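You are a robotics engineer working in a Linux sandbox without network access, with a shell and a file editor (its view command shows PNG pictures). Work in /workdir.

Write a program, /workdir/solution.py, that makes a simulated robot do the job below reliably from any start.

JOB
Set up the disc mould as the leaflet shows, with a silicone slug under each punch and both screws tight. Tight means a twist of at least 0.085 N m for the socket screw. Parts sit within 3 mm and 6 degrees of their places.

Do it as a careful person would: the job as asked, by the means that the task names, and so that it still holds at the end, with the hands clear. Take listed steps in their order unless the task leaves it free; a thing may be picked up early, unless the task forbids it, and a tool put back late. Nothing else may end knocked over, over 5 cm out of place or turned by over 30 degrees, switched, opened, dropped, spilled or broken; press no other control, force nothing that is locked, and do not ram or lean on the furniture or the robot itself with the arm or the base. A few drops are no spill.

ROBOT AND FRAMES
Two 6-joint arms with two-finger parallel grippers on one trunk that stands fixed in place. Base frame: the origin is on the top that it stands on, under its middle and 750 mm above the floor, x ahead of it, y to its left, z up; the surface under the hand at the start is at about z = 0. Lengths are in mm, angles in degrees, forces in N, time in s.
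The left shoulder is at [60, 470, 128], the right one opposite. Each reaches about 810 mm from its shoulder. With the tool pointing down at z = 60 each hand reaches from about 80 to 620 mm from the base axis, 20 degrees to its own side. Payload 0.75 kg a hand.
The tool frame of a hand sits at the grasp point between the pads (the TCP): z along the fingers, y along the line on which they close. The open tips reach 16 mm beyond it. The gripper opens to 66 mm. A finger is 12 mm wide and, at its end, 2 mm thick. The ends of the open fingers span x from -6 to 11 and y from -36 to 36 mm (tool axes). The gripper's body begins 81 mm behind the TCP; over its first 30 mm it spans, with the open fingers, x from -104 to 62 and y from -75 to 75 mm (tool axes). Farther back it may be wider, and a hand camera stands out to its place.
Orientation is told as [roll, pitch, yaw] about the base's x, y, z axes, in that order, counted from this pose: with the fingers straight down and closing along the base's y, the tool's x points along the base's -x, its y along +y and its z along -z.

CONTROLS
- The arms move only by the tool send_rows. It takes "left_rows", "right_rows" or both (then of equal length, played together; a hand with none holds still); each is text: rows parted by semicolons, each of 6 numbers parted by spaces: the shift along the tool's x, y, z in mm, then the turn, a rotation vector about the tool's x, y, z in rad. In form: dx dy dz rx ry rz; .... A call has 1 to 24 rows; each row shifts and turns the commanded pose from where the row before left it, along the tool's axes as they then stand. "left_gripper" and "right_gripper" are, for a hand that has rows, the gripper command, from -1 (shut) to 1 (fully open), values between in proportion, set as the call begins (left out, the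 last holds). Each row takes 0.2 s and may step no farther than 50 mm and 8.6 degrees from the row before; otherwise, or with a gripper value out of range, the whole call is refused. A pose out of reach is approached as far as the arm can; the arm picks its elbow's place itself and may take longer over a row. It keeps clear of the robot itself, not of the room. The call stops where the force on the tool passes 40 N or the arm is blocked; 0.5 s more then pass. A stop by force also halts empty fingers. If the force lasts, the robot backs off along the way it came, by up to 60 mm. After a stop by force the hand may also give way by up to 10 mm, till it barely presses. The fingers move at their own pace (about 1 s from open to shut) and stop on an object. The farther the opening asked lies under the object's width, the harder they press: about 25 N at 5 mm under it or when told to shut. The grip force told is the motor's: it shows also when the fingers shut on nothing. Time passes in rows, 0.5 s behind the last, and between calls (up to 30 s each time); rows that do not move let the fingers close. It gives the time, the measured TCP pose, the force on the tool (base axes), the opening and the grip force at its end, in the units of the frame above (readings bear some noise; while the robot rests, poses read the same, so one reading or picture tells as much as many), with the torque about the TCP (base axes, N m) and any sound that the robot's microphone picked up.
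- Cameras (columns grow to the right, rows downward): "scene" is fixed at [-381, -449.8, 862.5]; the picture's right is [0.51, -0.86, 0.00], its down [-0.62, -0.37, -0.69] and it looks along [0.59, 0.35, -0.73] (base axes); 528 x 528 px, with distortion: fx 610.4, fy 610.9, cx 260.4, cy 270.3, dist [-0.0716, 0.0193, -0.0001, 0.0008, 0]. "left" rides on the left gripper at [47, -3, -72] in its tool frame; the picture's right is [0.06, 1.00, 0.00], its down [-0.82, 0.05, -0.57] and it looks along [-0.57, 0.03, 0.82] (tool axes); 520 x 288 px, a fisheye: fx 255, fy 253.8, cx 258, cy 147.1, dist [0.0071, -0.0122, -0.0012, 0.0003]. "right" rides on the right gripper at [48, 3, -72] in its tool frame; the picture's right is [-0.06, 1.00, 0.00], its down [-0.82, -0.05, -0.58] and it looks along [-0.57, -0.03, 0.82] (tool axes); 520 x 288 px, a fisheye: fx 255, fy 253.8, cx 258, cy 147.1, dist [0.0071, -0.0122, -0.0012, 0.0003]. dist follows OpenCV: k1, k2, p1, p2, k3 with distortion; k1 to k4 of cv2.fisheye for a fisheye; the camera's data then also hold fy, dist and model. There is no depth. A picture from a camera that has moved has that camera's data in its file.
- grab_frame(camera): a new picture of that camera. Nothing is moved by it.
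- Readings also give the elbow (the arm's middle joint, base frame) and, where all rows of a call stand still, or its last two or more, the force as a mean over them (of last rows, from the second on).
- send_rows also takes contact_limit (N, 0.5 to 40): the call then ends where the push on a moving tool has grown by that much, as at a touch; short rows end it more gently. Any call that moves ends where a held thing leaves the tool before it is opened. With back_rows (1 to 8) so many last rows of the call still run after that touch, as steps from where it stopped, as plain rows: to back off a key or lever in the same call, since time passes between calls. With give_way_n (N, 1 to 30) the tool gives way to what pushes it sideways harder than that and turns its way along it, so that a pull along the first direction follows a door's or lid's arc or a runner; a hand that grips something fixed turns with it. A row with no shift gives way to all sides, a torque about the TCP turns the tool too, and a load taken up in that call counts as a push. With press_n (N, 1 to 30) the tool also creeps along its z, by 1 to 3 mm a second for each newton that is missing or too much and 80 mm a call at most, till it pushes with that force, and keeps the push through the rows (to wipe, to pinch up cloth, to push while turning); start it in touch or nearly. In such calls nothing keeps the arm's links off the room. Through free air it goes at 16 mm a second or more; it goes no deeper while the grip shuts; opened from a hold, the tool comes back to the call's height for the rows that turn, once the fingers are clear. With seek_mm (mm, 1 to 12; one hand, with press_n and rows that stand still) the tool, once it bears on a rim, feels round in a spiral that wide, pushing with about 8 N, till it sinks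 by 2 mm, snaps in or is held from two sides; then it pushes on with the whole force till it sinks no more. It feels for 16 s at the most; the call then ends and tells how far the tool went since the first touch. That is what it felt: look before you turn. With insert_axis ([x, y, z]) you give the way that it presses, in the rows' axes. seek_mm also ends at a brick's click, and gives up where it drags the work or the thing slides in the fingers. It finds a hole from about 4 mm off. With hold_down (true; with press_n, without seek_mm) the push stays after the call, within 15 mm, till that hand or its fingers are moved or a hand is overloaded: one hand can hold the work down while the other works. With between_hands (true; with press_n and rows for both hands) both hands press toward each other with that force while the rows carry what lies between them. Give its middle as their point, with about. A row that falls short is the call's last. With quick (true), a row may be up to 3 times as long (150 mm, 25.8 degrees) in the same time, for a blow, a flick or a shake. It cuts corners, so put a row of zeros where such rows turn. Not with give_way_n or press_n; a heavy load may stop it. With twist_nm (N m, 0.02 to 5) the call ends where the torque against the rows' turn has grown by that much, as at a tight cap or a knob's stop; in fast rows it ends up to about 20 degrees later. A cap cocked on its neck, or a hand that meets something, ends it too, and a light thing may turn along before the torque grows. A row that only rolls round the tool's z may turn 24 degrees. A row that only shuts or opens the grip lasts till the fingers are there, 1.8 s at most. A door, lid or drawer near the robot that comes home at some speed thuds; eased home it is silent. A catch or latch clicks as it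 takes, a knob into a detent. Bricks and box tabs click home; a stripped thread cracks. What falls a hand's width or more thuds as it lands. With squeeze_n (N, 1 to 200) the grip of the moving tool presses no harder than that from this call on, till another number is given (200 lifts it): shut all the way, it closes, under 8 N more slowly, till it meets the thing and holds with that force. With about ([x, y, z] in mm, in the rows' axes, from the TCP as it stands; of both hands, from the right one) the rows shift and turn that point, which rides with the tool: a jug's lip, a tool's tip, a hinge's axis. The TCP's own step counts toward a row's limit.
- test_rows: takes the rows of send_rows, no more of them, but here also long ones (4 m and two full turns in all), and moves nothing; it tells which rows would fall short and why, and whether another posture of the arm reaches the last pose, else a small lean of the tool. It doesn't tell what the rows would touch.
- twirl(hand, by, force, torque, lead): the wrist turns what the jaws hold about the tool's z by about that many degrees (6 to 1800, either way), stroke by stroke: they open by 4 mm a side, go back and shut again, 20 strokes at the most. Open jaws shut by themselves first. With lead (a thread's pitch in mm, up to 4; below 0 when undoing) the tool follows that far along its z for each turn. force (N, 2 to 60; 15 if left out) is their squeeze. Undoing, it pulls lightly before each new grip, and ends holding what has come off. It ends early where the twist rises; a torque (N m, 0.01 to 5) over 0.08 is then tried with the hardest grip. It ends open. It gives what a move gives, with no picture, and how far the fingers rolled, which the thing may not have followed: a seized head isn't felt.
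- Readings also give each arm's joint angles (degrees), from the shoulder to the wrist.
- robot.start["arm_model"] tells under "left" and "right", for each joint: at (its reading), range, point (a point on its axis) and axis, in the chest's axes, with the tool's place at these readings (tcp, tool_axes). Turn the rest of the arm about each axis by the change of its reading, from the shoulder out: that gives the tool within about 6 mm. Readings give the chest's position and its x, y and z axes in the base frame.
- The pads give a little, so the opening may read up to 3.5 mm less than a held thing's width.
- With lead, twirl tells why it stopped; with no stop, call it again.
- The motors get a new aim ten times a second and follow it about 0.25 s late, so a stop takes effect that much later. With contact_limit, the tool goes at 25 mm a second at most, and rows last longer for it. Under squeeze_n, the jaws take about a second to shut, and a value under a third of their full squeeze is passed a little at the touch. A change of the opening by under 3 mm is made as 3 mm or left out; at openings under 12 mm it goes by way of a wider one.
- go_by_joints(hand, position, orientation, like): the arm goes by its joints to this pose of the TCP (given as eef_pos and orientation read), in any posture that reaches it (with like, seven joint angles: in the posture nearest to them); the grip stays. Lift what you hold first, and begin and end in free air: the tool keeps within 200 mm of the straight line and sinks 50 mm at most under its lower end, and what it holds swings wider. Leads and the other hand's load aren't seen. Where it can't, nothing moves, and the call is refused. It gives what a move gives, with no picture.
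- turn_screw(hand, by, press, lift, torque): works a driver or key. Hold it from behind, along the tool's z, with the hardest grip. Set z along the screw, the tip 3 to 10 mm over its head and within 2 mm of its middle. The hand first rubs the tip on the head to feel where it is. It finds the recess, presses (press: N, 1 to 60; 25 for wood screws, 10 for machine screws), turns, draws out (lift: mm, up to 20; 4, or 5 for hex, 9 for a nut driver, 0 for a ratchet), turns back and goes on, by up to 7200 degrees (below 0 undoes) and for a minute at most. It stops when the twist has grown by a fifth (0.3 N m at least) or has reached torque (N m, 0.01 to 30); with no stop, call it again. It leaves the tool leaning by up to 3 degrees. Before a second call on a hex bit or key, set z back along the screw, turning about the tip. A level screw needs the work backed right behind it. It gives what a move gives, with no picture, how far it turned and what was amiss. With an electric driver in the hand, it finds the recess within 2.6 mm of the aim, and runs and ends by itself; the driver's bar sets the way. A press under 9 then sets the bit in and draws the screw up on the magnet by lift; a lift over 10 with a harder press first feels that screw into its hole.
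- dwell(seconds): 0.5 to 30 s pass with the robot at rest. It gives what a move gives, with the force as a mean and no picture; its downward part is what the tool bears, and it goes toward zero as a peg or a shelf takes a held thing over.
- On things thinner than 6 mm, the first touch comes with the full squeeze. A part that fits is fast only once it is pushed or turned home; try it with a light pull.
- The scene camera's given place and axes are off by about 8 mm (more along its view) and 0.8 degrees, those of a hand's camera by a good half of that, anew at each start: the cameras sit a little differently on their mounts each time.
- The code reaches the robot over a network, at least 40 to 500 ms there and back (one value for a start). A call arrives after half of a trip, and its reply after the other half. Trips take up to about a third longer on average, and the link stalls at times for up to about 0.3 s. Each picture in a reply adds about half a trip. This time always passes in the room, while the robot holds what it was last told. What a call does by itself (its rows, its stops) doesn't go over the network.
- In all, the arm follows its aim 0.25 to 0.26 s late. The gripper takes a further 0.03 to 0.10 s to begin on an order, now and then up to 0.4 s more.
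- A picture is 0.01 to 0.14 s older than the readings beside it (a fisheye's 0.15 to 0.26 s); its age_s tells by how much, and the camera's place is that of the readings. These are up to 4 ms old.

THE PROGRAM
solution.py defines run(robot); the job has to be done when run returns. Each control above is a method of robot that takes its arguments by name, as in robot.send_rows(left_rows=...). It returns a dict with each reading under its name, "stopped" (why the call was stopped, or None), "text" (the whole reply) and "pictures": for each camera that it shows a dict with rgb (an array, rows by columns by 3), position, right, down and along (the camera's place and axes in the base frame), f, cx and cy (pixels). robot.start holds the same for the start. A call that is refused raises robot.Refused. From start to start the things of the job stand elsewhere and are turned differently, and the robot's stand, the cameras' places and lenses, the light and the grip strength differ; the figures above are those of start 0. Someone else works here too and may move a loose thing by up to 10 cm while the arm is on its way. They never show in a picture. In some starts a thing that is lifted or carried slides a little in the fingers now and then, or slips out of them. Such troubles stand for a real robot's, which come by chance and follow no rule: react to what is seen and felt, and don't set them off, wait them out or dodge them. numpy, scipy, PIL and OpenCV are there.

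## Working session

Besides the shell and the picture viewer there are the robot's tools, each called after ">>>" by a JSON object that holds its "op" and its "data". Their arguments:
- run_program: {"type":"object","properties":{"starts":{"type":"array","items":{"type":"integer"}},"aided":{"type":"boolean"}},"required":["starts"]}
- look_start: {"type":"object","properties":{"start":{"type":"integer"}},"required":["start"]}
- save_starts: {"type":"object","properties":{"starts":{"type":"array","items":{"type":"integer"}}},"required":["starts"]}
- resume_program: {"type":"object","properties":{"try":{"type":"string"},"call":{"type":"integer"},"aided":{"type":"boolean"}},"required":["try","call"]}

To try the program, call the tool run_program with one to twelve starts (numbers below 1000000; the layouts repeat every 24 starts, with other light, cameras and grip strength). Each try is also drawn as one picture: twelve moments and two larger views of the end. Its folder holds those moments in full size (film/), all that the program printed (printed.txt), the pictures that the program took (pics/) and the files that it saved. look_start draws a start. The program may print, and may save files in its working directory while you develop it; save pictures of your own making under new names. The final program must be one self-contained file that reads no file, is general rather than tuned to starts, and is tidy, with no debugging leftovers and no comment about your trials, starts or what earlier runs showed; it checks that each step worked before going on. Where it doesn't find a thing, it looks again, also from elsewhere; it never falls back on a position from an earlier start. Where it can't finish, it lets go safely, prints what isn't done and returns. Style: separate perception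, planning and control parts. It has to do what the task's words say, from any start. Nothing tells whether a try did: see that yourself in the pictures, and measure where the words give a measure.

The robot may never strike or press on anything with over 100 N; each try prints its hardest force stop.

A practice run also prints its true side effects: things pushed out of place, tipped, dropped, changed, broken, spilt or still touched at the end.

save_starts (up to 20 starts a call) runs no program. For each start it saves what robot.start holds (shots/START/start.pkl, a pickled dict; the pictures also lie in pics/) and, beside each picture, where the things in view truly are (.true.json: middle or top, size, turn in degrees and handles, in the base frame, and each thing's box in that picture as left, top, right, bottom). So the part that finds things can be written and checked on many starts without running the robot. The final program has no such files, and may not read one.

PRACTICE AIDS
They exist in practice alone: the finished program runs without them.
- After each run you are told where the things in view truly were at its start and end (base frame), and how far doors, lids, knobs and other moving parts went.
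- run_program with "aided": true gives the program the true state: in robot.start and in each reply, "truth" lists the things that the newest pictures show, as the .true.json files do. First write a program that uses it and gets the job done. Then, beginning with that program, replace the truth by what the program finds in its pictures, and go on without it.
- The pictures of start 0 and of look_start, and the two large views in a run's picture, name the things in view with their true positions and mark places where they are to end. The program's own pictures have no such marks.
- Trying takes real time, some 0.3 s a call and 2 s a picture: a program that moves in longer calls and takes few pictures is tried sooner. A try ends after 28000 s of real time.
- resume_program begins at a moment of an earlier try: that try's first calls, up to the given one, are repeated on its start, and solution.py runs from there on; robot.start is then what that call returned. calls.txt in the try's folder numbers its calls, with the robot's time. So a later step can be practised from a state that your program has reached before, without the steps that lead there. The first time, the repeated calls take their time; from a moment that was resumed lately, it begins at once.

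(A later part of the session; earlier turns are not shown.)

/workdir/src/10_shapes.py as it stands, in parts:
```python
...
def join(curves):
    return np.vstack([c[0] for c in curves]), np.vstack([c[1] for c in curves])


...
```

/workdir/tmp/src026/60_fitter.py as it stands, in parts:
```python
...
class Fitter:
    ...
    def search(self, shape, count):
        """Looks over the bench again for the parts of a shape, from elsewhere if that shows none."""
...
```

```bash
cd /workdir && cat src/50_hand.py; sed -n 436,520p runs/037_start53/notes.txt | cut -c1-200
```

```text
# ======================================================================================================
# Control: one hand
# ======================================================================================================

def read_pose(reply, side):
    angles = Rotation.from_euler("xyz", reply[f"{side}_orientation"], degrees=True)
    return pose(reply[f"{side}_eef_pos"], angles.as_matrix() @ TOOL_DOWN)


def rows_between(commands):
    return [step_of(inv(a) @ b) for a, b in zip(commands, commands[1:])]


class Hand:
    """Takes a hand to true poses. Its commands lead the soft joints by their sag and their friction."""

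    FRICTION = np.array([0.17, 0.7, 0.33, 0.2, 0.25, 0.2])
    ROWS_PER_CALL = 24

    def __init__(self, robot, side, calibration):
        self.robot, self.side, self.calibration = robot, side, calibration
        self.arm = calibration.arms[side]
        self.reply = robot.start
        self.command = read_pose(self.reply, side)
        self.heading = np.zeros(6)
        self.held = None

    @property
    def joints(self):
        return self.arm.joints(read_pose(self.reply, self.side))

    @property
    def tool(self):
        return self.calibration.tool(self.side, self.joints)

    @property
    def opening(self):
        return self.reply[f"{self.side}_finger_gap"]

    @property
    def squeeze(self):
        return self.reply[f"{self.side}_gripper_force"]

    @property
    def force(self):
        return np.array(self.reply[f"{self.side}_ft_force"])

    def grips(self, width):
        """Whether the shut fingers are on a thing of this width."""
        return -3.8 < self.opening - width < 1.8

    def call(self, control, **arguments):
        """Calls a control of the robot. Returns why it was stopped, if it was."""
        try:
            self.reply = control(**arguments)
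        except self.robot.Refused as refusal:
            raise Trouble(f"the {self.side} arm refused a move: {refusal}") from None
        if self.reply["stopped"]:
            self.command = read_pose(self.reply, self.side)
        return self.reply["stopped"]

    def send(self, rows, **options):
        """Sends rows. Returns why they were stopped, if they were."""
        for first in range(0, len(rows), self.ROWS_PER_CALL):
            part = rows[first:first + self.ROWS_PER_CALL]
            text = "; ".join(" ".join(f"{value:.5f}" for value in row) for row in part)
            stopped = self.call(self.robot.send_rows, **{f"{self.side}_rows": text}, **options)
            if stopped:
                return stopped
            for row in part:
                self.command = self.command @ step_pose(row)
        return None

    def insist(self, stopped):
        if stopped:
            raise Trouble(f"the {self.side} arm was {stopped}")

    def set_opening(self, opening):
        self.send(np.zeros((1, 6)), **{f"{self.side}_gripper": float(np.clip(2 * opening / WIDEST_OPENING - 1, -1, 1))})

    def command_for(self, joints):
        _, points, _ = self.arm.chain(joints)
        reach = norm((points[4] - points[1])[:2]) / 450
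        return self.arm.tool(joints + np.array([0, -0.9 * reach, -0.47, 0, -0.15, 0]) + self.FRICTION * self.heading)

    def rows_along(self, path):
        """Rows that take the joint readings along a path."""
        before, commands = self.joints, [self.command]
        for joints in path:
            moves = np.abs(joints - before) > 0.04
            self.heading = np.where(moves, np.sign(joints - before), self.heading)
            before, start = np.where(moves, joints, before), commands[-1]
            step = step_of(inv(start) @ self.command_for(joints))
            count = int(max(norm(step[:3]) / 48, norm(step[3:]) / 0.147)) + 1
            commands += [start @ step_pose(step * (k + 1) / count) for k in range(count)]
        return rows_between(commands)

    def follow(self, path):
        """Follows a path of joint readings, and comes to rest."""
        self.insist(self.send([*self.rows_along(path), np.zeros(6)]))

    def relax(self):
        """Commands the arm to stay where it is, so that it presses on nothing."""
        self.heading[:] = 0
        self.insist(self.send(self.rows_along([self.joints])))

    def regain_step(self):
        """Relaxes the arm by a command that is not a step from the last one, since a sum of rows drifts."""
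        self.heading[:] = 0
        command = self.command_for(self.joints)
        angles = Rotation.from_matrix(command[:3, :3] @ TOOL_DOWN).as_euler("xyz", degrees=True)
        try:
            self.insist(self.call(self.robot.go_by_joints, hand=self.side, position=command[:3, 3].tolist(),
                                  orientation=angles.tolist(), like=self.reply[f"{self.side}_joint angles"]))
            self.command = command
        except Trouble:
            self.relax()

    def swing(self, *stations):
        """Goes through these joint readings in free air."""
        self.regain_step()
        stations = (self.joints,) + stations
        self.follow([joints for a, b in zip(stations, stations[1:]) for joints in self.arm.between(a, b)])

    def slide(self, target, pace=12.0):
        """Goes straight to a true pose, by so many mm a row."""
        start = self.tool
        step = step_of(inv(start) @ target)
        count = int(max(norm(step[:3]), 200 * norm(step[3:])) / pace) + 1
        self.follow([self.calibration.joints(self.side, start @ step_pose(step * (k + 1) / count)) for k in range(count)])

    def rise(self, height):
        self.slide(shifted(self.tool, UP * height), 8)

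    def turn_joints(self, turns, **options):
        """Turns the joints' commands by these degrees, one row each. The other joints keep theirs, and stay stuck.

        Returns why it was stopped, if it was.
        """
        aim, commands = self.arm.joints(self.command), [self.command]
        for change in turns:
            heading = np.where(np.abs(change) > 1e-6, np.sign(change), self.heading)
            aim = aim + change + 0.8 * self.FRICTION * (heading - self.heading)
            self.heading = heading
            commands.append(self.arm.tool(aim))
        return self.send(rows_between(commands), **options)

    def nudge(self, *turns):
        self.insist(self.turn_joints(turns))

    def slopes(self, point):
        """Shift of a point of the tool, and turn of the tool, per degree of each joint."""
        tool = self.tool
        return self.arm.jacobian(self.arm.joints(tool), carry(tool, point))

    def home_in(self, target):
        """Takes the point between the fingertips to a place near by. Returns what it still misses by.

        Nudges that do not arrive may have been cut short by the robot, and then the sum of rows is out of step.
        """
        for attempt in range(6):
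            miss, slopes = target - carry(self.tool, PINCH), self.slopes(PINCH)
            turns = steering(slopes, miss)
            turns *= norm(slopes[:3] * turns, axis=0) > 0.7 + 0.1 * attempt
            if not turns.any():
                break
            self.nudge(np.clip(0.7 * turns, -0.8, 0.8))
        else:
            self.regain_step()
        if self.heading.any():
            self.relax()
        return norm(target - carry(self.tool, PINCH))

    def look(self):
        data = self.robot.grab_frame(camera=self.side)["pictures"][self.side]
        picture = Picture(data, self.side, self.joints, self.opening)
        if self.side in self.calibration.mounts:
            picture.mask_fingers(self.calibration.mount(self.side))
        return picture
 983   group rack 0.81 0.47 [ 0.76  1.09  1.19  0.64  0.03 -0.03]
 983   spare pillar 0.77 0.71 [-0.69 -0.76 -0.   -0.08 -0.02 -0.  ]
 985   spare pillar 0.82 0.71 [ 0.32  0.06  0.04 -0.14 -0.1  -0.  ]
 992   shut 10.9 33.4 [-0.34  0.55  0.31]
 994   held 0.89 0.56 [-0.32 -0.09 -0.24  0.78 -0.35 -0.01] slid 0.84 [-3.16 -0.31  6.15  0.59  6.74 -0.06] 10.9 
 997   held 0.90 0.57 [-0.29 -0.06 -0.09  0.7  -0.41 -0.  ] slid 0.90 [-0.26 -0.01 -0.2   0.79 -0.45 -0.  ] 10.9 
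 997   group bolster 0.78 0.28 [-0.83  1.4  -0.01  0.26 -0.21  0.42]
 997   target 0.94 0.17 [-0.42 -0.69 -0.  ]
 999   held 0.90 0.56 [-0.3  -0.07 -0.1   0.65 -0.43 -0.  ] slid 0.90 [-0.27 -0.01 -0.19  0.76 -0.47 -0.  ] 10.9 
 999   group bolster 0.73 0.25 [ 0.67  0.87 -0.04  0.34 -0.26  0.13]
 999   target 0.95 0.17 [-0.4  -0.71 -0.01]
 999   peck (0, 0) [ 0.29  1.88 10.99  0.27 -0.01  0.13]
1000      gap 11.0 miss 0.4 down 3.0 lag -inf [0.7  0.51 6.31] 0.7
1001      gap 6.3 miss 0.6 down 3.0 lag 0.1 [0.72 0.32 3.34] 3.3
1002      gap 3.3 miss 0.6 down 1.7 lag 0.4 [0.52 0.53 2.04] 3.7
1003      gap 2.0 miss 0.5 down 1.7 lag -1.1 [-0.17 -0.8  -0.74] 0.7
1004      gap -0.7 miss 0.7 down 1.7 lag 0.1 [-0.3  -1.11 -1.23] 5.1
1005      gap -1.2 miss 0.9 down 1.7 lag 2.0 [-0.3  -1.41 -1.04] 1.3
1006      gap -1.0 miss 1.3 down 0.0 lag -0.2 [-0.12 -1.11 -3.32] 2.0
1011      sunk 20.1 lag 2.2 10.2
1014      sunk 18.5 lag 5.0 12.0
1015      sunk 18.0 lag 4.4 9.2
1017      sunk 17.5 lag 6.1 13.4
1029      centred [-0.09  0.18 18.1 ]
1030      sunk 18.6 lag -0.4 10.8
1036      centred [ 0.27  0.26 17.99]
1039      sunk 18.4 lag 4.3 12.2
1039   sunk to 26.4
1045   group bolster 0.64 0.37 [-0.98  0.93 -0.8   0.06 -0.12  0.21]
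1045   judge 0.30 0.63 [ 0.02 -0.09 -1.22 -0.11  0.29  0.  ]
1048   group bolster 0.66 0.40 [-0.58  0.46  0.12  0.59 -0.48  0.04]
1048   judge 0.25 0.64 [-0.21 -0.01  1.08 -0.09 -0.19  0.  ]
1051   group bolster 0.74 0.34 [-0.38  1.45  0.13  0.61  0.03  0.31]
1051   judge 0.74 0.61 [ 0.27 -0.01 -2.46  0.38  0.53 -0.  ]
1054   group bolster 0.71 0.65 [-1.02  1.06 -0.46  0.46 -0.08  0.19]
1054   judge 0.30 0.62 [ 0.06  0.19 -0.77 -0.13  0.41  0.  ]
1054   cocked [(0.72, 0.76, [-2.5, -0.6, 16.2, -2.6, 8.7, -0.0]), (0.73, 0.74, [-2.1, -0.3, 16.5, -3.0, 8.8, -0.0]), (0.85, 0.68, [0.5, 0.8, 8.1, -0.8, 4.5, 0.0]), (0.84, 0.76, [-2.5, 0.8, 17.5, -1.8,
1054  take pillar right 0 75 [230.15  11.44  26.23] 0
1065   shut 10.7 32.5 [-1.68  1.29  0.16]
1066 TROUBLE Trouble the pillar is not home
1066 == set in the pillar at (-80.0, 13.0) recover
1068 == set in the pillar at (-80.0, 13.0) 
1069   held 0.40 0.58 [0.24 0.1  0.1  0.07 0.73 0.02] slid 0.80 [ 2.96  0.25  2.8   0.09 -9.43  0.13] 10.7 ADOPT
1072   held 0.75 0.63 [-0.26 -0.06 -0.17 -0.05  0.43 -0.06] slid 0.73 [ 0.26  0.06  2.74  0.12 -1.04  0.18] 10.7 
1072   group bolster 0.79 0.29 [-0.96  1.1  -0.32  0.32 -0.26  0.38]
1072   target 0.94 0.18 [-0.36 -0.65  0.  ]
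1074   held 0.76 0.63 [-0.13  0.03 -0.05  0.12  0.33  0.06] slid 0.70 [-0.63  0.12 11.4   0.39 -2.6   0.45] 10.7 
1074   group bolster 0.76 0.26 [ 0.37  1.05  0.28  0.32 -0.21  0.17]
1074   target 0.94 0.17 [-0.42 -0.7  -0.01]
1074   peck (0, 0) [ 1.68  0.59  8.28 -0.03 -0.33 -0.11]
1075      gap 8.3 miss 1.4 down 3.0 lag -inf [ 0.13 -0.52  5.21] -0.2
1076      gap 5.2 miss 1.3 down 2.7 lag 0.2 [0.69 0.74 2.59] 3.7
1077      gap 2.6 miss 0.6 down 0.0 lag -1.7 [-0.45 -2.76  1.21] -4.1
1078      gap 1.2 miss 2.9 down 0.0 lag -0.6 [-0.04  0.44  1.8 ] 0.0
1079      gap 1.8 miss 0.2 down 1.7 lag 0.7 [0.22 1.48 1.38] 1.7
1080      gap 1.4 miss 1.2 down 0.0 lag -0.2 [-0.06  0.72  0.83] -2.2
1081      gap 0.8 miss 0.6 down 1.7 lag 1.0 [-0.21 -0.01  0.36] -1.2
1082      gap 0.4 miss 0.2 down 1.7 lag 2.4 [-0.21 -0.11  0.06] 1.9
1083      gap 0.1 miss 0.2 down 1.7 lag 0.3 [-0.09 -2.23 -3.73] -1.0
1091      sunk 15.6 lag 5.5 11.1
1092      sunk 15.2 lag 4.8 1.3
1093      sunk 14.7 lag 4.3 0.7
1094      sunk 14.4 lag 4.0 2.4
1100      centred [ 0.24  0.58 13.49]
1102      sunk 14.5 lag 5.4 9.1
1113      centred [ 0.9   0.71 12.17]
1114      sunk 13.9 lag 4.1 11.7
1114   sunk to 21.9
1120   group bolster 0.75 0.37 [-0.84  0.62 -0.66 -0.   -0.19  0.05]
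1120   judge 0.30 0.63 [-0.03 -0.11 -2.44 -0.18  0.29  0.  ]
1123   group bolster 0.72 0.39 [-0.71  0.68  0.46  0.69 -0.72  0.19]
1123   judge 0.30 0.64 [-0.    0.08  0.99 -0.08 -0.21 -0.  ]
1126   group bolster 0.72 0.33 [-0.49  1.26  1.22  0.18 -0.31 -0.05]
1126   judge 0.30 0.64 [-0.08 -0.05  0.71 -0.91 -0.48  0.  ]
1129   group bolster 0.72 0.65 [-1.2   1.45 -0.52  0.27 -0.02  0.17]
1129   judge 0.63 0.63 [-0.17  0.09 -0.04 -0.83 -0.78  0.  ]
1129   cocked [(0.86, 0.73, [-0.3, -0.2, 11.6, -1.8, -2.5, -0.0]), (0.76, 0.75, [0.3, -0.0, 14.9, -2.5, -1.8, 0.0]), (0.81, 0.73, [0.1, -0.6, 12.7, -1.0, -2.9, -0.0]), (0.82, 0.71, [0.4, -0.1, 10.8, -
1129  take pillar right 0 75 [230.21  15.97  26.59] 0
1136   shut 10.9 33.0 [-0.38 -0.23 -0.2 ]
1137 TROUBLE Trouble the pillar is not home
1137 == set in the pillar at (-80.0, 13.0) recover
1139 == set in the pillar at (-80.0, 13.0) 
1140   held 0.91 0.57 [-0.6   0.05 -0.14 -0.13  1.24 -0.  ] slid 0.92 [-0.75  0.04  0.06 -0.13  1.3  -0.01] 10.9 
1143   held 0.89 0.57 [-0.57  0.03 -0.14 -0.12  1.32 -0.  ] slid 0.90 [-0.69  0.03  0.05 -0.13  1.4  -0.01] 10.9 
1143   group bolster 0.77 0.26 [-1.05  1.03 -0.23  0.35 -0.16  0.46]
```

```bash
cd /workdir && sed -n 520,1060p runs/037_start53/notes.txt | grep "sunk\|target\|==\|take\|peck" | cut -c1-120 | awk '{printf "%s | ", $0} /==/ {print ""}' | sed 's/  */ /g' | cut -c1-700
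```

```text
1143 target 0.96 0.17 [-0.4 -0.65 -0. ] | 1145 target 0.96 0.17 [-0.33 -0.66 0. ] | 1145 peck (0, 0) [-0.11 1.36 8.34 0.05 0.17 -0.13] | 1157 sunk 19.4 lag 4.5 9.2 | 1159 sunk 18.9 lag 6.2 4.8 | 1160 sunk 18.1 lag 5.4 7.8 | 1161 sunk 17.6 lag 4.9 4.1 | 1171 sunk 17.9 lag 4.5 8.9 | 1190 sunk 18.9 lag 5.5 11.9 | 1190 sunk to 26.9 | 1205 take pillar right 0 75 [230.44 16.16 26.33] 0 | 1217 == set in the pillar at (-80.0, 13.0) recover | 
1219 == set in the pillar at (-80.0, 13.0) | 
1223 target 0.95 0.17 [-0.44 -0.68 -0. ] | 1225 target 0.96 0.16 [-0.37 -0.63 0.01] | 1225 peck (0, 0) [ 0.26 0.24 10.35 -0.01 -0.15 -0.1 ] | 1238 sunk 19.0 lag 3.3 12.4 | 1240 sunk 18.6 lag 5.1 7.0 | 1241 sunk 17.8 lag 4.3 6.1 | 1243 sunk 17.0 lag 5.7 9.5 | 1256 sunk 17.0 lag 4.3 10.0 | 1268 sunk 16.9 lag 1.9 10.6 | 1268 sunk to 24.9 | 1283 take pillar right 0 75 [229.69 15.55 26.67] 0 | 1296 == set in the pillar at (-80.0, 13.0) recover | 
1298 == set in the pillar at (-80.0, 13.0) | 
1302 target 0.95 0.18 [-0.4 -0.64 -0.01] | 1304 target 0.96 0.17 [-0.37 -0.63 0.01] | 1304 peck (0, 0) [ 0.73 1.17 8.71 0.21 0.11 -0.19] | 1319 sunk 22.7 lag 4.2 4.3 | 1322 sunk 19.3 lag 5.2 8.9 | 1323 sunk 18.6 lag 4.5 6.2 | 1324 sunk 18.5 lag 4.4 6.7 | 1331 sunk 18.6 lag 5.4 3.9 | 1344 sunk 19.6 lag 5.0 10.7 | 1344 sunk to 27.6 | 1359 take pillar right 0 75 [229.56 15.69 27. ] 0 | 1368 == set in the pillar at (-80.0, 13.0) recover | 
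1370 == set in the pillar at (-80.0, 13.0) | 
1374 target 0.96 0.17 [-0.37 -0.62 -0. ] | 1376 target 0.96 0.17 [-0.32 -0.64 -0. ] | 1376 peck (0, 0) [ 1.44 0.85 9.66 0.04 -0. -0.07] | 1394 sunk 20.4 lag 2.7 12.1 | 1397 sunk 18.9 lag 5.5 10.2 | 1398 sunk 18.4 lag 5.0 12.7 | 1399 sunk 17.5 lag 4.1 8.4 | 1412 sunk 17.4 lag 4.2 11.4 | 1430 sunk 18.6 lag 2.9 10.3 | 1430 sunk to 26.6 | 1445 take pillar right 0 60 [230.35 11.32 26.73] 0 | 1453 == set in the pillar at (-80.0, 13.0) recover | 
1455 == set in the pillar at (-80.0, 13.0) | 
1459 target 0.95 0.18 [-0.39 -0.61 0. ] | 1461 target 0.95 0.17 [-0.33 -0.64 -0. ] | 1461 peck (0, 0) [ 1.17 0.22 6.22 0.07 -0.06 0.03] | 1474 sunk 17.9 lag 4.2 12.8 | 1476 sunk 17.5 lag 6.0 12.1 | 1478 sunk 15.6 lag 6.3 5.3 | 1479 sunk 14.7 lag 5.1 7.7 | 1488 sunk 14.8 lag 5.8 12.7 | 1502 sunk 15.9 lag 4.5 12.2 | 1502 sunk to 23.9 | 1517 take pillar right 0 75 [228.04 12.43 24.98] 0 | 1528 == set in the pillar at (-80.0, 13.0) recover | 
1530 == set in the pillar at (-80.0, 13.0) | 
1534 target 0.95 0.18 [-0.4 -0.63 -0. ] | 1536 target 0.95 0.16 [-0.34 -0.58 0. ] | 1536 peck (0, 0) [ 0.54 -0.13 5.95 -0.47 -0.03 -0.06] | 1549 target 0.95 0.17 [-0.33 -0.58 -0. ] | 1549 peck (0, 0) [ 0.94 0.43 9.78 0.45 -0.12 -0.02] | 1565 sunk 25.5 lag 3.9 10.2 | 1567 sunk 25.4 lag 5.9 5.9 | 1568 sunk 24.4 lag 4.7 6.1 | 1569 sunk 24.2 lag 4.4 6.3 | 1584 sunk 23.5 lag 9.5 12.9 | 1597 sunk 23.7 lag 4.4 11.9 | 1597 sunk to 31.7 | 1612 == set in the pillar at (-80.0, 13.0) recover | 
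1614 == set in the pillar at (-80.0, 13.0) | 
1674 take pillar right 0 45 [ 298.23 -299.01 4. ] 0 | 1692 target 0.95 0.17 [-0.39 -0.6 -0. ] | 1694 target 0.96 0.17 [-0.32 -0.56 0. ] | 1694 peck (0, 0) [ 0.69 1.79 9.78 0.37 -0.03 -0.08] | 1706 sunk 19.7 lag 2.8 10.9 | 1709 sunk 18.3 lag 5.8 12.7 | 1710 sunk 17.8 lag 5.2 9.3 | 1711 sunk 17.3 lag 4.7 3.7 | 1723 sunk 17.3 lag 4.3 9.9 | 1731 sunk 18.4 lag 4.3 12.5 | 1731 sunk to 26.4 | 1746 take pillar right 0 75 [229.73 16.01 26.87] 0 | 1756 == set in the pillar at (-80.0, 13.0) recover | 
1758 == set in the pillar at (-80.0, 13.0) | 
1762 target 0.95 0.18 [-0.38 -0.57 -0.01] | 1764 target 0.96 0.17 [-0.28 -0.56 -0.01] | 1764 peck (0, 0) [-0.78 1.56 10.05 0.07 -0.04 -0.24] | 1781 sunk 19.5 lag 4.4 10.8 | 1783 sunk 19.1 lag 6.2 11.7 | 1784 sunk 18.4 lag 5.5 5.6 | 1785 sunk 17.6 lag 4.7 7.4 | 1799 sunk 17.3 lag 4.2 12.7 | 1814 sunk 18.6 lag 3.9 12.3 | 1814 sunk to 26.6 | 1829 take pillar right 0 60 [230.2 11.16 26. ] 0 | 1841 == set in the pillar at (-80.0, 13.0) recover | 
1843 == set in the pillar at (-80.0, 13.0) | 
1847 target 0.94 0.18 [-0.39 -0.58 -0. ] | 1849 target 0.96 0.17 [-0.34 -0.54 0. ] | 1849 peck (0, 0) [ 1.71 -0.42 5.86 -0.08 -0.2 -0.26] | 1870 sunk 13.8 lag 7.7 12.2 | 1871 sunk 13.8 lag 7.4 6.3 | 1872 sunk 13.0 lag 6.6 2.7 | 1873 sunk 12.3 lag 5.9 7.3 | 1881 sunk 12.4 lag 4.9 10.7 | 1895 sunk 12.1 lag 4.7 12.2 | 1895 sunk to 20.1 | 1910 take pillar right 0 75 [229.45 15.68 26.4 ] 0 | 1921 == set in the pillar at (-80.0, 13.0) recover | 
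1923 == set in the pillar at (-80.0, 13.0) | 
1927 target 0.95 0.17 [-0.37 -0.57 -0.02] | 1929 target 0.96 0.17 [-0.34 -0.54 -0.01] | 1929 peck (0, 0) [ 0.94 0.04 9.96 0.15 -0.09 0.02] | 1945 sunk 18.8 lag 5.5 9.6 | 1946 sunk 18.4 lag 5.0 8.1 | 1947 sunk 18.0 lag 4.6 7.7 | 1948 sunk 17.6 lag 4.2 2.3 | 1958 sunk 17.8 lag 5.5 10.3 | 1976 sunk 17.6 lag 5.5 10.7 | 1976 sunk to 25.6 | 1991 take pillar right 0 75 [230.22 16.96 26.4 ] 0 | 2000 == set in the pillar at (-80.0, 13.0) recover | 
2002 == set in the pillar at (-80.0, 13.0) | 
2006 target 0.95 0.16 [-0.34 -0.55 -0.01] | 2008 target 0.95 0.13 [-0.19 -0.56 -0.02] | 2008 peck (0, 0) [-1.13 -1.98 4.84 -7.21 1.64 -0.16] | 2025 sunk 13.5 lag 4.4 9.9 | 2026 sunk 13.4 lag 4.5 7.8 | 2028 sunk 12.6 lag 5.7 8.4 | 2029 sunk 12.0 lag 5.2 7.8 | 2041 sunk 12.9 lag 4.1 8.9 | 2054 sunk 11.8 lag 6.0 10.9 | 2054 sunk to 19.8 | 2069 take pillar right 0 75 [227.82 14.13 25.09] 0 | 2081 == set in the pillar at (-80.0, 13.0) recover | 
2083 == set in the pillar at (-80.0, 13.0) | 
2087 target 0.95 0.18 [-0.32 -0.5 0. ] | 2089 target 0.95 0.17 [-0.29 -0.48 -0.01] | 2089 peck (0, 0) [ 0.46 1.06 9.29 0.04 -0.06 -0.32] | 2101 sunk 19.6 lag 4.5 12.6 | 2104 sunk 15.0 lag 4.3 9.7 | 2109 sunk 6.4 lag 4.5 8.8 | 2113 sunk 1.1 lag 5.8 10.7 | 2113 sunk to 9.1 | 2117 == set in the pillar at (56.0, -13.0) | 
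2119 take pillar left -40 180 [136.63 135.07 5.85] 90 | 2138 target 0.92 0.16 [-0.13 0.7 -0.01] | 2140 target 0.91 0.15 [0.02 0.65 0.01] | 2140 peck (0, 0) [-6.79 0.04 5.6 -0.41 4.12 0.37] | 2152 sunk 27.5 lag 5.3 6.4 | 2153 sunk 27.3 lag 5.2 2.0 | 2159 sunk 15.5 lag 4.3 3.5 | 2163 sunk 9.3 lag 4.7 3.6 | 2188 sunk 10.0 lag 4.4 4.1 | 2212 sunk 9.2 lag 4.3 3.7 | 2212 sunk to 17.2 | 2224 == set in the press plate at (-12.0, 0.0) | 
2226 take press plate left 0 180 [297.92 214.16 0. ] 0 | 2245 peck (0, 0) [-1.14 -0.72 1.59 0.52 0.48 -0.07] | 
```

```bash
cd /workdir && cat > tmp/pil.py <<'EOF'
import glob,re,sys
for f in sorted(sum((glob.glob('/workdir/runs/%s_start*/notes.txt'%a) for a in sys.argv[1:]),[])):
    on=False;s='';
    for l in open(f):
        if '==' in l:
            on='pillar' in l and 'recover' not in l
            if on: s+=' |';t=False
        if on and 'target' in l and not t: s+=' T'+re.sub(' +',' ',l[l.index('['):].strip())[:12];t=True
        if on and re.search(r'sunk -?\d',l): s+=' %s'%l.split()[2]
    print(f.split('/')[3],s[:200])
EOF
python tmp/pil.py 031 033 034 037
```

```text
031_start13  | | T[-0.4 0.39 - 4.1 4.0 3.8 3.6 | T[-0.6 -0.21  2.0
031_start14  | T[-0.17 -0.21 3.4 | T[-0.33 0.22  1.7
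031_start15  | T[-0.26 -0.08 1.4 | T[-0.23 -0.05 3.0
031_start16  | T[-0.26 -0.04 1.9 | T[-0.43 0. 0. 1.7
033_start0  | | T[ 0. 0.01 -0 1.3 | T[ 0.15 0.41  2.2
033_start1 
033_start17 
033_start18  | | T[ 0.19 -0.2  2.0 | | | | | | | |
033_start19  | T[ 0.03 -0.19 2.1 | | | | | | | |
033_start2  | | T[ 0.01 0.14  18.4 1.7 | | | | | | | |
033_start20  | T[ 0.25 0.37  19.2 1.3 | | T[ 0.03 -0.16 2.1
033_start21  | T[-0.27 -0.17 1.9 | T[-0.1 0.83 0 23.5 2.1
033_start22  | | | | T[ 0.07 -0.1  2.4 | | | | | | | |
033_start23  | | T[-0.02 -0.17 0.8 | T[-0.02 -0.21 3.0
034_start41  | T[ 0.2 0.33 - 1.5 | T[-0.15 -0.31 2.2
034_start42  | T[ 0.27 -0.24 2.2 | T[ 0.23 -0.1  3.6 2.0
034_start43  | T[ 0.13 0.23  4.2 4.0 3.8 3.4 | T[-0.23 -0.99 18.1 17.9 17.0 0.1
034_start44  | T[-0.28 0.26  0.2 | T[-0.33 -0.47 2.2
034_start45  | T[ 0.17 0.52  2.6 | T[-0.19 -0.25 11.5 1.9
034_start46  | T[ 0.11 -0.05 1.4 | T[ 0.05 -0.32 2.2
034_start47  | T[-0.04 0.3 - 18.4 8.3 3.2 | T[-0.13 -0.92 19.4 4.8 2.4
034_start48  | T[ 0.34 -0.02 2.2 | T[ 0.24 -0.01 19.7 3.1
034_start49  | T[ 0.01 -0.6  20.4 20.2 19.8 19.5 | T[-0.11 -0.65 14.1 13.9 13.5 13.3 | T[-0.1 -0.59  26.1 26.1 25.8 17.4 | T[-0.1 -0.39  1.8
034_start50  | T[ 0.2 0.13 - 11.1 2.2 | T[ 0.23 -0.23 1.6
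034_start51  | T[ 0.14 -0.12 3.4 | T[-0.19 -0.51 2.7
034_start52  | T[-0.08 0.56  2.0 | T[-0.18 -0.11 1.8
037_start53  | T[-0.42 -0.69 20.1 18.5 18.0 17.5 18.6 18.4 | T[-0.36 -0.65 15.6 15.2 14.7 14.4 14.5 13.9 | T[-0.4 -0.65  19.4 18.9 18.1 17.6 17.9 18.9 | T[-0.44 -0.68 19.0 18.6 17.8 17.0 17.0 16.9 | T[-0.4 -0.64 
037_start54  | T[ 0.04 -0.3  3.0 | T[-0.07 0.12  3.1
037_start55  | T[-0.28 -0.07 1.8 | T[-0.1 -0.01  2.3
037_start56  | T[ 0.05 0.4 - 1.3 | T[-0.04 -0.13 1.9
037_start57  | T[-0.12 0.06  1.1 | T[-0.15 -0.3  1.8
037_start58  | T[ 0.12 -0.27 1.9 | T[-0.04 0.16  1.1
037_start59  | T[-0.01 0.26  1.8 | T[-0.14 0.86  1.7
037_start60  | T[ 0.1 -0.36  2.2 | T[ 0.01 -0.07 4.4 4.2 4.0 3.5
037_start61  | T[-0.12 -0.52 2.9 | T[0.16 0.55 0 17.2 0.7
037_start62  | T[ 0.04 0.29  2.6 | T[-0.27 -0.1  2.0
037_start63  | T[-0.09 0.06  1.0 | T[-0.23 0.35  2.5
037_start64  | T[ 0.37 0.09  11.5 2.0 | T[ 0.22 0.38  15.9 4.8 2.2
```

```bash
cd /workdir && cat > tmp/pil2.py <<'EOF'
import glob,re,sys
for f in sorted(sum((glob.glob('/workdir/runs/%s_start*/notes.txt'%a) for a in sys.argv[1:]),[])):
    k=None;T={}
    for l in open(f):
        if '==' in l:
            m=re.search(r'set in the (pillar|screw) at \((-?\d+)',l);k=m and m.groups()
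        if k and 'target' in l:
            v=[float(x) for x in l[l.index('[')+1:l.index(']')].split()];T.setdefault(k,[]).append(v)
    print(f.split('/')[3],'  '.join('%s%s(%5.2f %5.2f)'%(k[0][0],k[1][:1],*v[min(1,len(v)-1)][:2]) for k,v in sorted(T.items(),key=lambda kv:(kv[0][1],kv[0][0]=='pillar'))))
EOF
python tmp/pil2.py 031 034 037; cat src/34_grasp.py | sed -n 1,120p
```

```text
031_start13 s-(-0.04 -0.31)  p-(-0.32  0.43)  s5(-0.11 -0.35)  p5(-0.66 -0.29)
031_start14 s-( 0.00  0.10)  p-(-0.06 -0.16)  s5( 0.09 -0.00)  p5(-0.25  0.37)
031_start15 s-( 0.29  0.14)  p-(-0.22 -0.11)  s5( 0.20 -0.05)  p5(-0.17 -0.10)
031_start16 s-( 0.18  0.26)  p-(-0.24 -0.00)  s5(-0.01  0.03)  p5(-0.33  0.01)
034_start41 s-( 0.17  0.75)  p-( 0.19  0.32)  s5(-0.01 -0.19)  p5(-0.10 -0.27)
034_start42 s-( 0.26 -0.01)  p-( 0.45 -0.14)  s5( 0.15 -0.06)  p5( 0.34 -0.23)
034_start43 s-(-0.14  0.26)  p-( 0.25  0.21)  s5( 0.05 -0.54)  p5(-0.24 -0.73)
034_start44 s-( 0.47  0.11)  p-(-0.17  0.27)  s5( 0.34 -0.39)  p5(-0.27 -0.27)
034_start45 s-( 0.22  0.88)  p-( 0.14  0.46)  s5( 0.01 -0.34)  p5(-0.12 -0.28)
034_start46 s-( 0.17  0.05)  p-( 0.15 -0.08)  s5( 0.01 -0.14)  p5( 0.05 -0.39)
034_start47 s-( 0.26  0.29)  p-( 0.13  0.28)  s5( 0.17 -0.71)  p5(-0.13 -1.12)
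034_start48 s-( 0.59  0.13)  p-( 0.39 -0.05)  s5( 0.18 -0.12)  p5( 0.41 -0.14)
034_start49 s-( 0.30 -0.27)  p-(-0.10 -0.72)  s5(-0.20 -0.23)  p5(-0.09 -0.43)
034_start50 s-( 0.34  0.11)  p-( 0.30  0.12)  s5( 0.22 -0.15)  p5( 0.26 -0.27)
034_start51 s-(-0.35  0.17)  p-( 0.22 -0.08)  s5(-0.07 -0.13)  p5(-0.16 -0.38)
034_start52 s-(-0.26  0.43)  p-(-0.04  0.44)  s5( 0.01 -0.18)  p5(-0.17 -0.15)
037_start53 s-( 0.29  0.27)  p-(-0.40 -0.71)  s5(-0.04  0.07)  p5( 0.02  0.65)
037_start54 s-( 0.02  0.20)  p-( 0.21 -0.24)  s5(-0.00  0.04)  p5(-0.03  0.05)
037_start55 s-(-0.16  0.08)  p-(-0.19 -0.13)  s5( 0.19 -0.29)  p5(-0.18 -0.05)
037_start56 s-( 0.30  0.48)  p-( 0.16  0.48)  s5( 0.10 -0.04)  p5( 0.02 -0.13)
037_start57 s-( 0.18  0.12)  p-(-0.03  0.10)  s5( 0.23 -0.45)  p5(-0.11 -0.35)
037_start58 s-(-0.08  0.25)  p-( 0.16 -0.30)  s5( 0.00  0.04)  p5(-0.03  0.16)
037_start59 s-(-0.09  0.44)  p-( 0.08  0.28)  s5( 0.11  0.30)  p5(-0.17  0.82)
037_start60 s-( 0.23 -0.07)  p-( 0.13 -0.37)  s5(-0.04  0.14)  p5( 0.02 -0.07)
037_start61 s-( 0.12  0.09)  p-(-0.00 -0.54)  s5(-0.09  0.48)  p5( 0.19  0.62)
037_start62 s-( 0.40  0.14)  p-( 0.04  0.30)  s5( 0.01 -0.11)  p5(-0.20 -0.07)
037_start63 s-( 0.13  0.27)  p-(-0.07  0.09)  s5(-0.09  0.33)  p5(-0.23  0.37)
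037_start64 s-( 0.27  0.81)  p-( 0.49  0.10)  s5(-0.00  0.17)  p5( 0.27  0.33)


# ======================================================================================================
# Planning: grasps, strokes and views
# ======================================================================================================

@dataclass(frozen=True)
class Handling:
    """How a kind of part is taken. A lean is the fingers' angle against the part's axis, in degrees."""
    side: str              # the hand that is tried first
    grip: float            # how high over the part's foot the pads hold it
    depth: float           # how far the fingertips reach past that
    leans: tuple           # the least and the greatest lean with which it can be set in
    best_lean: float = 0.0
    slack: float = 8.0     # how much wider than the part the fingers open to let go


HANDLING = {
    INSERT: Handling("left", 29.0, 5.0, (-24, 24)),
    RETAINER: Handling("left", 7.5, 4.0, (-24, 24)),
    PRESS_PLATE: Handling("left", 7.5, 4.0, (-24, 24)),
    SCREW: Handling("right", 22.5, 4.0, (-48, 32), slack=16.0),
    SLUG: Handling("right", 8.5, 2.0, (-8, 8)),
    PUNCH: Handling("right", 20.0, 5.0, (-24, 32), best_lean=8.0),
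    PILLAR: Handling("right", 58.0, 5.0, (-48, 32)),
    THERMOMETER: Handling("right", 41.0, 6.0, (-48, 32), best_lean=16.0),
}
WIDEST_OPENING, OPENING_ROOMS = 66.0, (18.0, 9.0)
HOVER, LIFT = 26.0, 42.0
MOST_LEAN = 52.5
SCREW_HOME, SCREW_PITCH, SCREW_GRIP, TURNING_OPENING = 20.0, 1.0, 22.8, 20.0


@dataclass(frozen=True)
class Seat:
    """A part's place in the bolster's frame, with the heights of its foot at the hole's rim and at home."""
    shape: object
    place: tuple
    rim: float
    home: float
    fall: float = 0.0   # how far above home the fingers have to let go

    def at(self, height):
        return flat_pose(*self.place, 0, height)

    def opens_in(self, member):
        """Whether the hole's rim lies in the top of this member of the mould."""
        rim = carry(inv(member.pose), [(*self.place, self.rim)])
        return abs(rim[0, 2] - member.shape.height) < 1 and member.shape.distance(rim)[0] < 1


def sides_for(shape):
    return sorted(SIDES, key=lambda side: side != HANDLING[shape].side)


def depth_of(shape, lean):
    return max(HANDLING[shape].depth, 4.0 * (abs(lean) > 20))


def grip_on(shape, lean):
    """The tool's pose on a part, in the part's frame, and the part's width between the fingers."""
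    height = HANDLING[shape].grip if abs(lean) < 60 else np.mean(max(shape.steps)[1:])
    if isinstance(shape, Block):
        width = shape.width
    else:
        width = 2 * max(radius for radius, low, high in shape.steps if low <= height <= high)
    return tool_at(UP * height, 0, lean) @ pose(UP * depth_of(shape, lean) - PINCH), width


def lean_of(tool_part):
    return np.degrees(np.arctan2(-tool_part[0, 2], -tool_part[2, 2]))


def overhang(shape, tool_part):
    """How far a part reaches up between the fingers."""
    return PINCH[2] - carry(tool_part, shape.skin())[:, 2].min()


def lies(tilt):
    return 45 < tilt < 135


def spins_of(shape, tilt=0.0):
    """The turns about its own axis at which a part that rests at this tilt can be gripped."""
    if isinstance(shape, Block):
        return 0, 180
    return [half + aside for half in (0, 180) for aside in (0, -12, 12, -24, 24)] if lies(tilt) else range(0, 360, 15)


def tilts_of(shape):
    """The tilts at which a part can be put down, the most upright first."""
    return shape.rests if shape in RACKED else (0, *shape.rests)


@dataclass(frozen=True)
class Grasp:
    part: Thing
    side: str
    lean: float
    spin: float
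    opening: float

    def frame(self, part_pose):
        """The part's pose, turned about its axis so that the fingers close along its y."""
        return part_pose @ flat_pose(0, 0, self.spin)

    def tool(self, part_pose):
        """The tool's pose, raised where the fingertips would meet the bench."""
        tool = self.frame(part_pose) @ grip_on(self.part.shape, self.lean)[0]
        lowest = carry(tool, np.vstack(Fingers(self.opening).both([Fingers.TIP_NEAR, Fingers.TIP_FAR])))[:, 2].min()
        return shifted(tool, UP * max(min(part_pose[2, 3], 0) + 0.6 - lowest, 0))

    def shallowness(self, part_pose):
        """What it costs that the bench keeps the fingertips from closing around the part's middle."""
        nominal = self.frame(part_pose) @ grip_on(self.part.shape, self.lean)[0]
        _, aside, lost = carry(inv(self.tool(part_pose)) @ nominal, PINCH) - PINCH
        return np.inf if lost > depth_of(self.part.shape, self.lean) - 0.5 else 4 * abs(aside) + lost ** 2

    def resembles(self, other):
        return (norm(self.part.place - other.part.place) < 10 and self.side == other.side
```

```bash
cd /workdir && sed -n 120,320p src/34_grasp.py; sed -n 1,30p src/00_head.py
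```

```text
        return (norm(self.part.place - other.part.place) < 10 and self.side == other.side
                and abs(self.lean - other.lean) < 10 and abs(wrap(self.spin - other.spin)) < 35)


def raised(tool, rises):
    return [shifted(tool, UP * rise) for rise in rises]


def drawn_back(tool, distance):
    return tool @ pose(-UP * distance)


def strain(space, tools):
    """How ill a tool pose, and the ones near it that follow, suit the arm; infinite where they will not do."""
    if 180 - tilt_of(tools[0]) > MOST_LEAN or space.arm.margin(space.arm.joints(tools[0])) < 0:
        return np.inf
    postures, gaps = space.postures(tools)
    if gaps.min() < 0.5 or np.abs(postures - postures[0]).max() > 60:
        return np.inf
    _, _, elbow, forearm, pitch, roll = postures[0]
    return (20 / (gaps.min() + 1) + (forearm / 25) ** 2 + abs(roll) / 70 + (max(50 - elbow, 0) / 12) ** 2
            + (max(40 - pitch, 0) / 12) ** 2 + 4 / (1 + min(space.arm.margin(joints) for joints in postures)))


def plan_seating(bench, side, seat, tool_part, width, short=0.0):
    """The strain and the spin of the easiest way to hold a part, which has this pose in the hand, into its seat.

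    The part may stay short of its full depth by so much.
    """
    handling = HANDLING[seat.shape]
    if not handling.leans[0] - 6 < lean_of(tool_part) < handling.leans[1] + 6:
        return np.inf, None
    space = Space(side, bench.things(), min(width + handling.slack, WIDEST_OPENING))
    depth, goal = seat.rim - seat.home - seat.fall, bench.mould.pose @ seat.at(seat.home + seat.fall)
    rises = short, depth + 8, depth + HOVER
    return min((strain(space, raised(goal @ flat_pose(0, 0, spin) @ inv(tool_part), rises)), spin)
               for spin in spins_of(seat.shape))


def free_spots(bench, arm, shape):
    """Places on the bench that have room for a part and suit the arm, the best first."""
    spots = np.array([(x, y, 8.0) for x in range(40, 341, 20) for y in range(-360, 361, 20) if np.hypot(x, y) > 140])
    room = np.min([thing.shape.distance(carry(inv(thing.pose), spots))
                   for thing in (*bench.things(), *bench.keys, *MAST)], axis=0)
    costs = (3 * np.maximum(np.abs(norm((arm.shoulder - spots)[:, :2], axis=1) - 345) - 35, 0)
             + 0.1 * norm(spots - bench.mould.place, axis=1)
             - 3 * np.minimum(room, shape.height / 2 + 50 + 50 * isinstance(shape, Block)))
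    return spots[np.argsort(costs)[:60:4]]


def rests_at(bench, side, held, spot, tilt):
    """The strains and the poses with which a held part can be put down at a spot, the easiest first."""
    obstacles, opening = bench.things() + bench.keys, min(held.width + HANDLING[held.shape].slack, WIDEST_OPENING)
    empty, loaded = Space(side, obstacles, opening), Space(side, obstacles, opening, held)
    options = []
    for yaw, spin in itertools.product(range(0, 360, 15), (0, 180) if lies(tilt) else [0]):
        rest = resting(held.shape, spot, yaw, tilt) @ flat_pose(0, 0, spin)
        cost = strain(empty, [rest @ inv(held.pose)])
        if np.isfinite(cost):
            options.append((cost + strain(loaded, raised(rest @ inv(held.pose), (8, HOVER + 8))), rest))
    return sorted((option for option in options if np.isfinite(option[0])), key=first_of)


class Route:
    """Plans how a part gets to its seat: by one grasp if that will do, else by being put down better in between.

    The goal of a grasp is the seat (None), or the tilt at which the part is to be put down.
    """

    def __init__(self, bench, seat, failed=()):
        self.bench, self.seat, self.shape, self.failed = bench, seat, seat.shape, failed
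        self.handling = HANDLING[seat.shape]
        self.goals = (None, *tilts_of(seat.shape))
        self.known_costs = {}

    def seating_costs(self, side):
        least, greatest = self.handling.leans
        for lean in range(least, greatest + 1, 8):
            part_tool, width = grip_on(self.shape, lean)
            yield (abs(lean - self.handling.best_lean) / 6
                   + plan_seating(self.bench, side, self.seat, inv(part_tool), width)[0]), lean

    def resting_costs(self, side, tilt):
        spots = free_spots(self.bench, Arm(side), self.shape)[:2]
        for lean in range(-176, 177, 8):
            if abs(abs(lean) - tilt) < (MOST_LEAN - 4 if self.shape.rests else 41):
                part_tool, width = grip_on(self.shape, lean)
                held = Held(self.shape, inv(part_tool), width)
                costs = [cost for spot in spots for cost, _ in rests_at(self.bench, side, held, spot, tilt)]
                yield abs(abs(lean) - tilt) / 12 + min(costs, default=np.inf) / 2, lean

    def lean_costs(self, side, goal):
        """How ill the leans suit a goal, the best first."""
        if (side, goal) not in self.known_costs:
            self.known_costs[side, goal] = sorted(self.seating_costs(side) if goal is None
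                                                  else self.resting_costs(side, goal))
        return self.known_costs[side, goal]

    def easiest_grasp(self, parts, side, goal, obstacles, room):
        best = (np.inf, None)
        for (cost, lean), part in itertools.product(self.lean_costs(side, goal), parts):
            if cost >= best[0]:
                break
            part_pose, (part_tool, width) = self.bench.pose_of(part), grip_on(self.shape, lean)
            opening, back = min(width + room, WIDEST_OPENING), overhang(self.shape, inv(part_tool)) + HOVER
            space = Space(side, self.bench.things(without=part) + obstacles, opening)
            for spin in spins_of(self.shape, tilt_of(part_pose)):
                grasp = Grasp(part, side, lean, spin, opening)
                tool = grasp.tool(part_pose)
                way = raised(tool, (0, LIFT / 2, LIFT)) + [drawn_back(tool, 12), drawn_back(tool, back)]
                total = (cost + grasp.shallowness(part_pose) + 30 * sum(map(grasp.resembles, self.failed))
                         + strain(space, way))
                best = min(best, (total, grasp), key=first_of)
        return best

    def best_grasp(self, parts, goals, obstacles, room):
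        """The strain and the grasp for the first of these goals that can be reached."""
        for goal, side in itertools.product(goals, sides_for(self.shape)):
            cost, grasp = self.easiest_grasp(parts, side, goal, obstacles, room)
            if grasp:
                return cost, grasp
        return np.inf, None

    def grasp(self, parts):
        """The best grasp on any of these parts. It has room around the fingers and keeps off the hex key, if it can."""
        for obstacles, room in itertools.product((self.bench.keys, []), OPENING_ROOMS):
            _, grasp = self.best_grasp(parts, self.goals, obstacles, room)
            if grasp:
                return grasp
        raise Trouble(f"no grasp suits the {self.shape.name}")

    def rest(self, side, held):
        """A pose in which to put down the held part: as upright as may be, and so that the next grasp gets further."""
        for tilt in tilts_of(self.shape):
            further, any_rest = self.goals[:self.goals.index(tilt)], None
            for spot in free_spots(self.bench, Arm(side), self.shape):
                rests = rests_at(self.bench, side, held, spot, tilt)
                options = [(cost / 2 + self.best_grasp([Thing(self.shape, rest)], further, self.bench.keys,
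                                                       OPENING_ROOMS[0])[0], rest)
                           for cost, rest in (rests if lies(tilt) or isinstance(self.shape, Block) else rests[:1])]
                cost, rest = min(options, key=first_of, default=(np.inf, None))
                if np.isfinite(cost):
                    return rest
                any_rest = rest if any_rest is None else any_rest
            if any_rest is not None:
                return any_rest
        raise Trouble(f"there is no place to put the {self.shape.name} down")


def turning_pose(foot, heading):
    """The tool's pose with the fingertips around the head of a screw whose foot is here."""
    return tool_at(foot + UP * SCREW_GRIP, heading) @ pose(-PINCH)


def plan_strokes(obstacles, foot):
    """The arm, and the first and the last heading, of the longest clockwise stroke around a screw."""
    options = []
    for side in SIDES:
        space = Space(side, obstacles, TURNING_OPENING)
        reach = (foot - space.arm.shoulder)[:2]
        headings = np.degrees(np.arctan2(reach[1], reach[0])) + np.arange(-150.0, 151.0, 10.0)
        postures, low = space.postures([turning_pose(foot + 3 * UP, heading) for heading in headings])
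        _, high = space.postures([turning_pose(foot + HOVER * UP, heading) for heading in headings])
        for free, run in itertools.groupby(range(len(headings)), lambda k: low[k] > 3.0 and high[k] > 8):
            run = list(run)
            if free and len(run) > 8:
                spare = max(1, (len(run) - 25) // 2)
                first, last = headings[run[-1 - spare]], headings[run[spare]]
                options.append((first - last - 8 * max(60 - postures[0][2], 0) - norm(reach) / 10, side, first, last))
    if not options:
        raise Trouble("there is no room to turn the screw")
    return max(options)[1:]


PARK = np.array([35.0, -8.0, 100.0, 0.0, 112.0, 0.0])
NEAR_VIEW, FAR_VIEW = np.array([0, -8, 105, 0, 112, 0.0]), np.array([0, 6, 83, 0, 103, 0.0])
SURVEY = {"left": [NEAR_VIEW + WAIST * waist for waist in (35, 62, 87, 112)]
          + [FAR_VIEW + WAIST * waist for waist in (96, 81, 66, 51)],
          "right": [NEAR_VIEW + WAIST * waist for waist in (10, 35, 65, 95)]
          + [FAR_VIEW + WAIST * waist for waist in (90, 74, 58, 42)]}


def bearing_to(arm, place):
    return np.degrees(np.arctan2(place[1] - arm.shoulder[1], place[0] - arm.shoulder[0]))


def views_of(arm, place):
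    """Yields, for one side after another, tool poses that show a place on the bench from near by."""
    for aside in (0, -55, 50, -110, 100, 25, -25):
        heading = bearing_to(arm, place) + aside * arm.sign
        ahead = flat_pose(0, 0, heading)[:3, 0]
        yield [tool_at(place * (1, 1, 0) - back * ahead + height * UP, heading, lean)
               for back, height, lean in ((45, 125, 0), (15, 125, -12), (75, 120, 16), (-15, 135, -24), (40, 175, 0))]


def views_over(arm, point):
    """Tool poses that show a point of the mould from close by: from above, and from both sides."""
    return [tool_at(point + UP * 42, bearing_to(arm, point) + aside, lean) @ pose((0, shift, 0) - PINCH)
            for aside, lean, shift in ((0, -6, 0), (0, 0, 48), (0, 0, -48), (70, -4, 0))]
"""Sets up the disc mould: inserts, retainer plate, screws, slugs, punches, pillars, press plate, thermometer.

Parts of the file:
  shapes      what the parts and the robot measure
  perception  shapes fitted to the pictures of the hand cameras, and the arms calibrated from them
  planning    kinematics, clearances, choice of grasps and paths
  control     moves, grips and insertions
  job         the leaflet's steps, each one checked

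Lengths are in mm. Poses are 4 x 4 matrices; a_b is the pose of frame b in frame a.
"""
import copy
import itertools
from collections import Counter, defaultdict
from dataclasses import dataclass, field

import cv2
import numpy as np
from numpy.linalg import inv, norm
from scipy.spatial.transform import Rotation

UP = np.array([0.0, 0.0, 1.0])
TOOL_DOWN = np.diag([-1.0, 1.0, -1.0])


class Trouble(Exception):
    """A step did not work."""


class Absent(Trouble):
```

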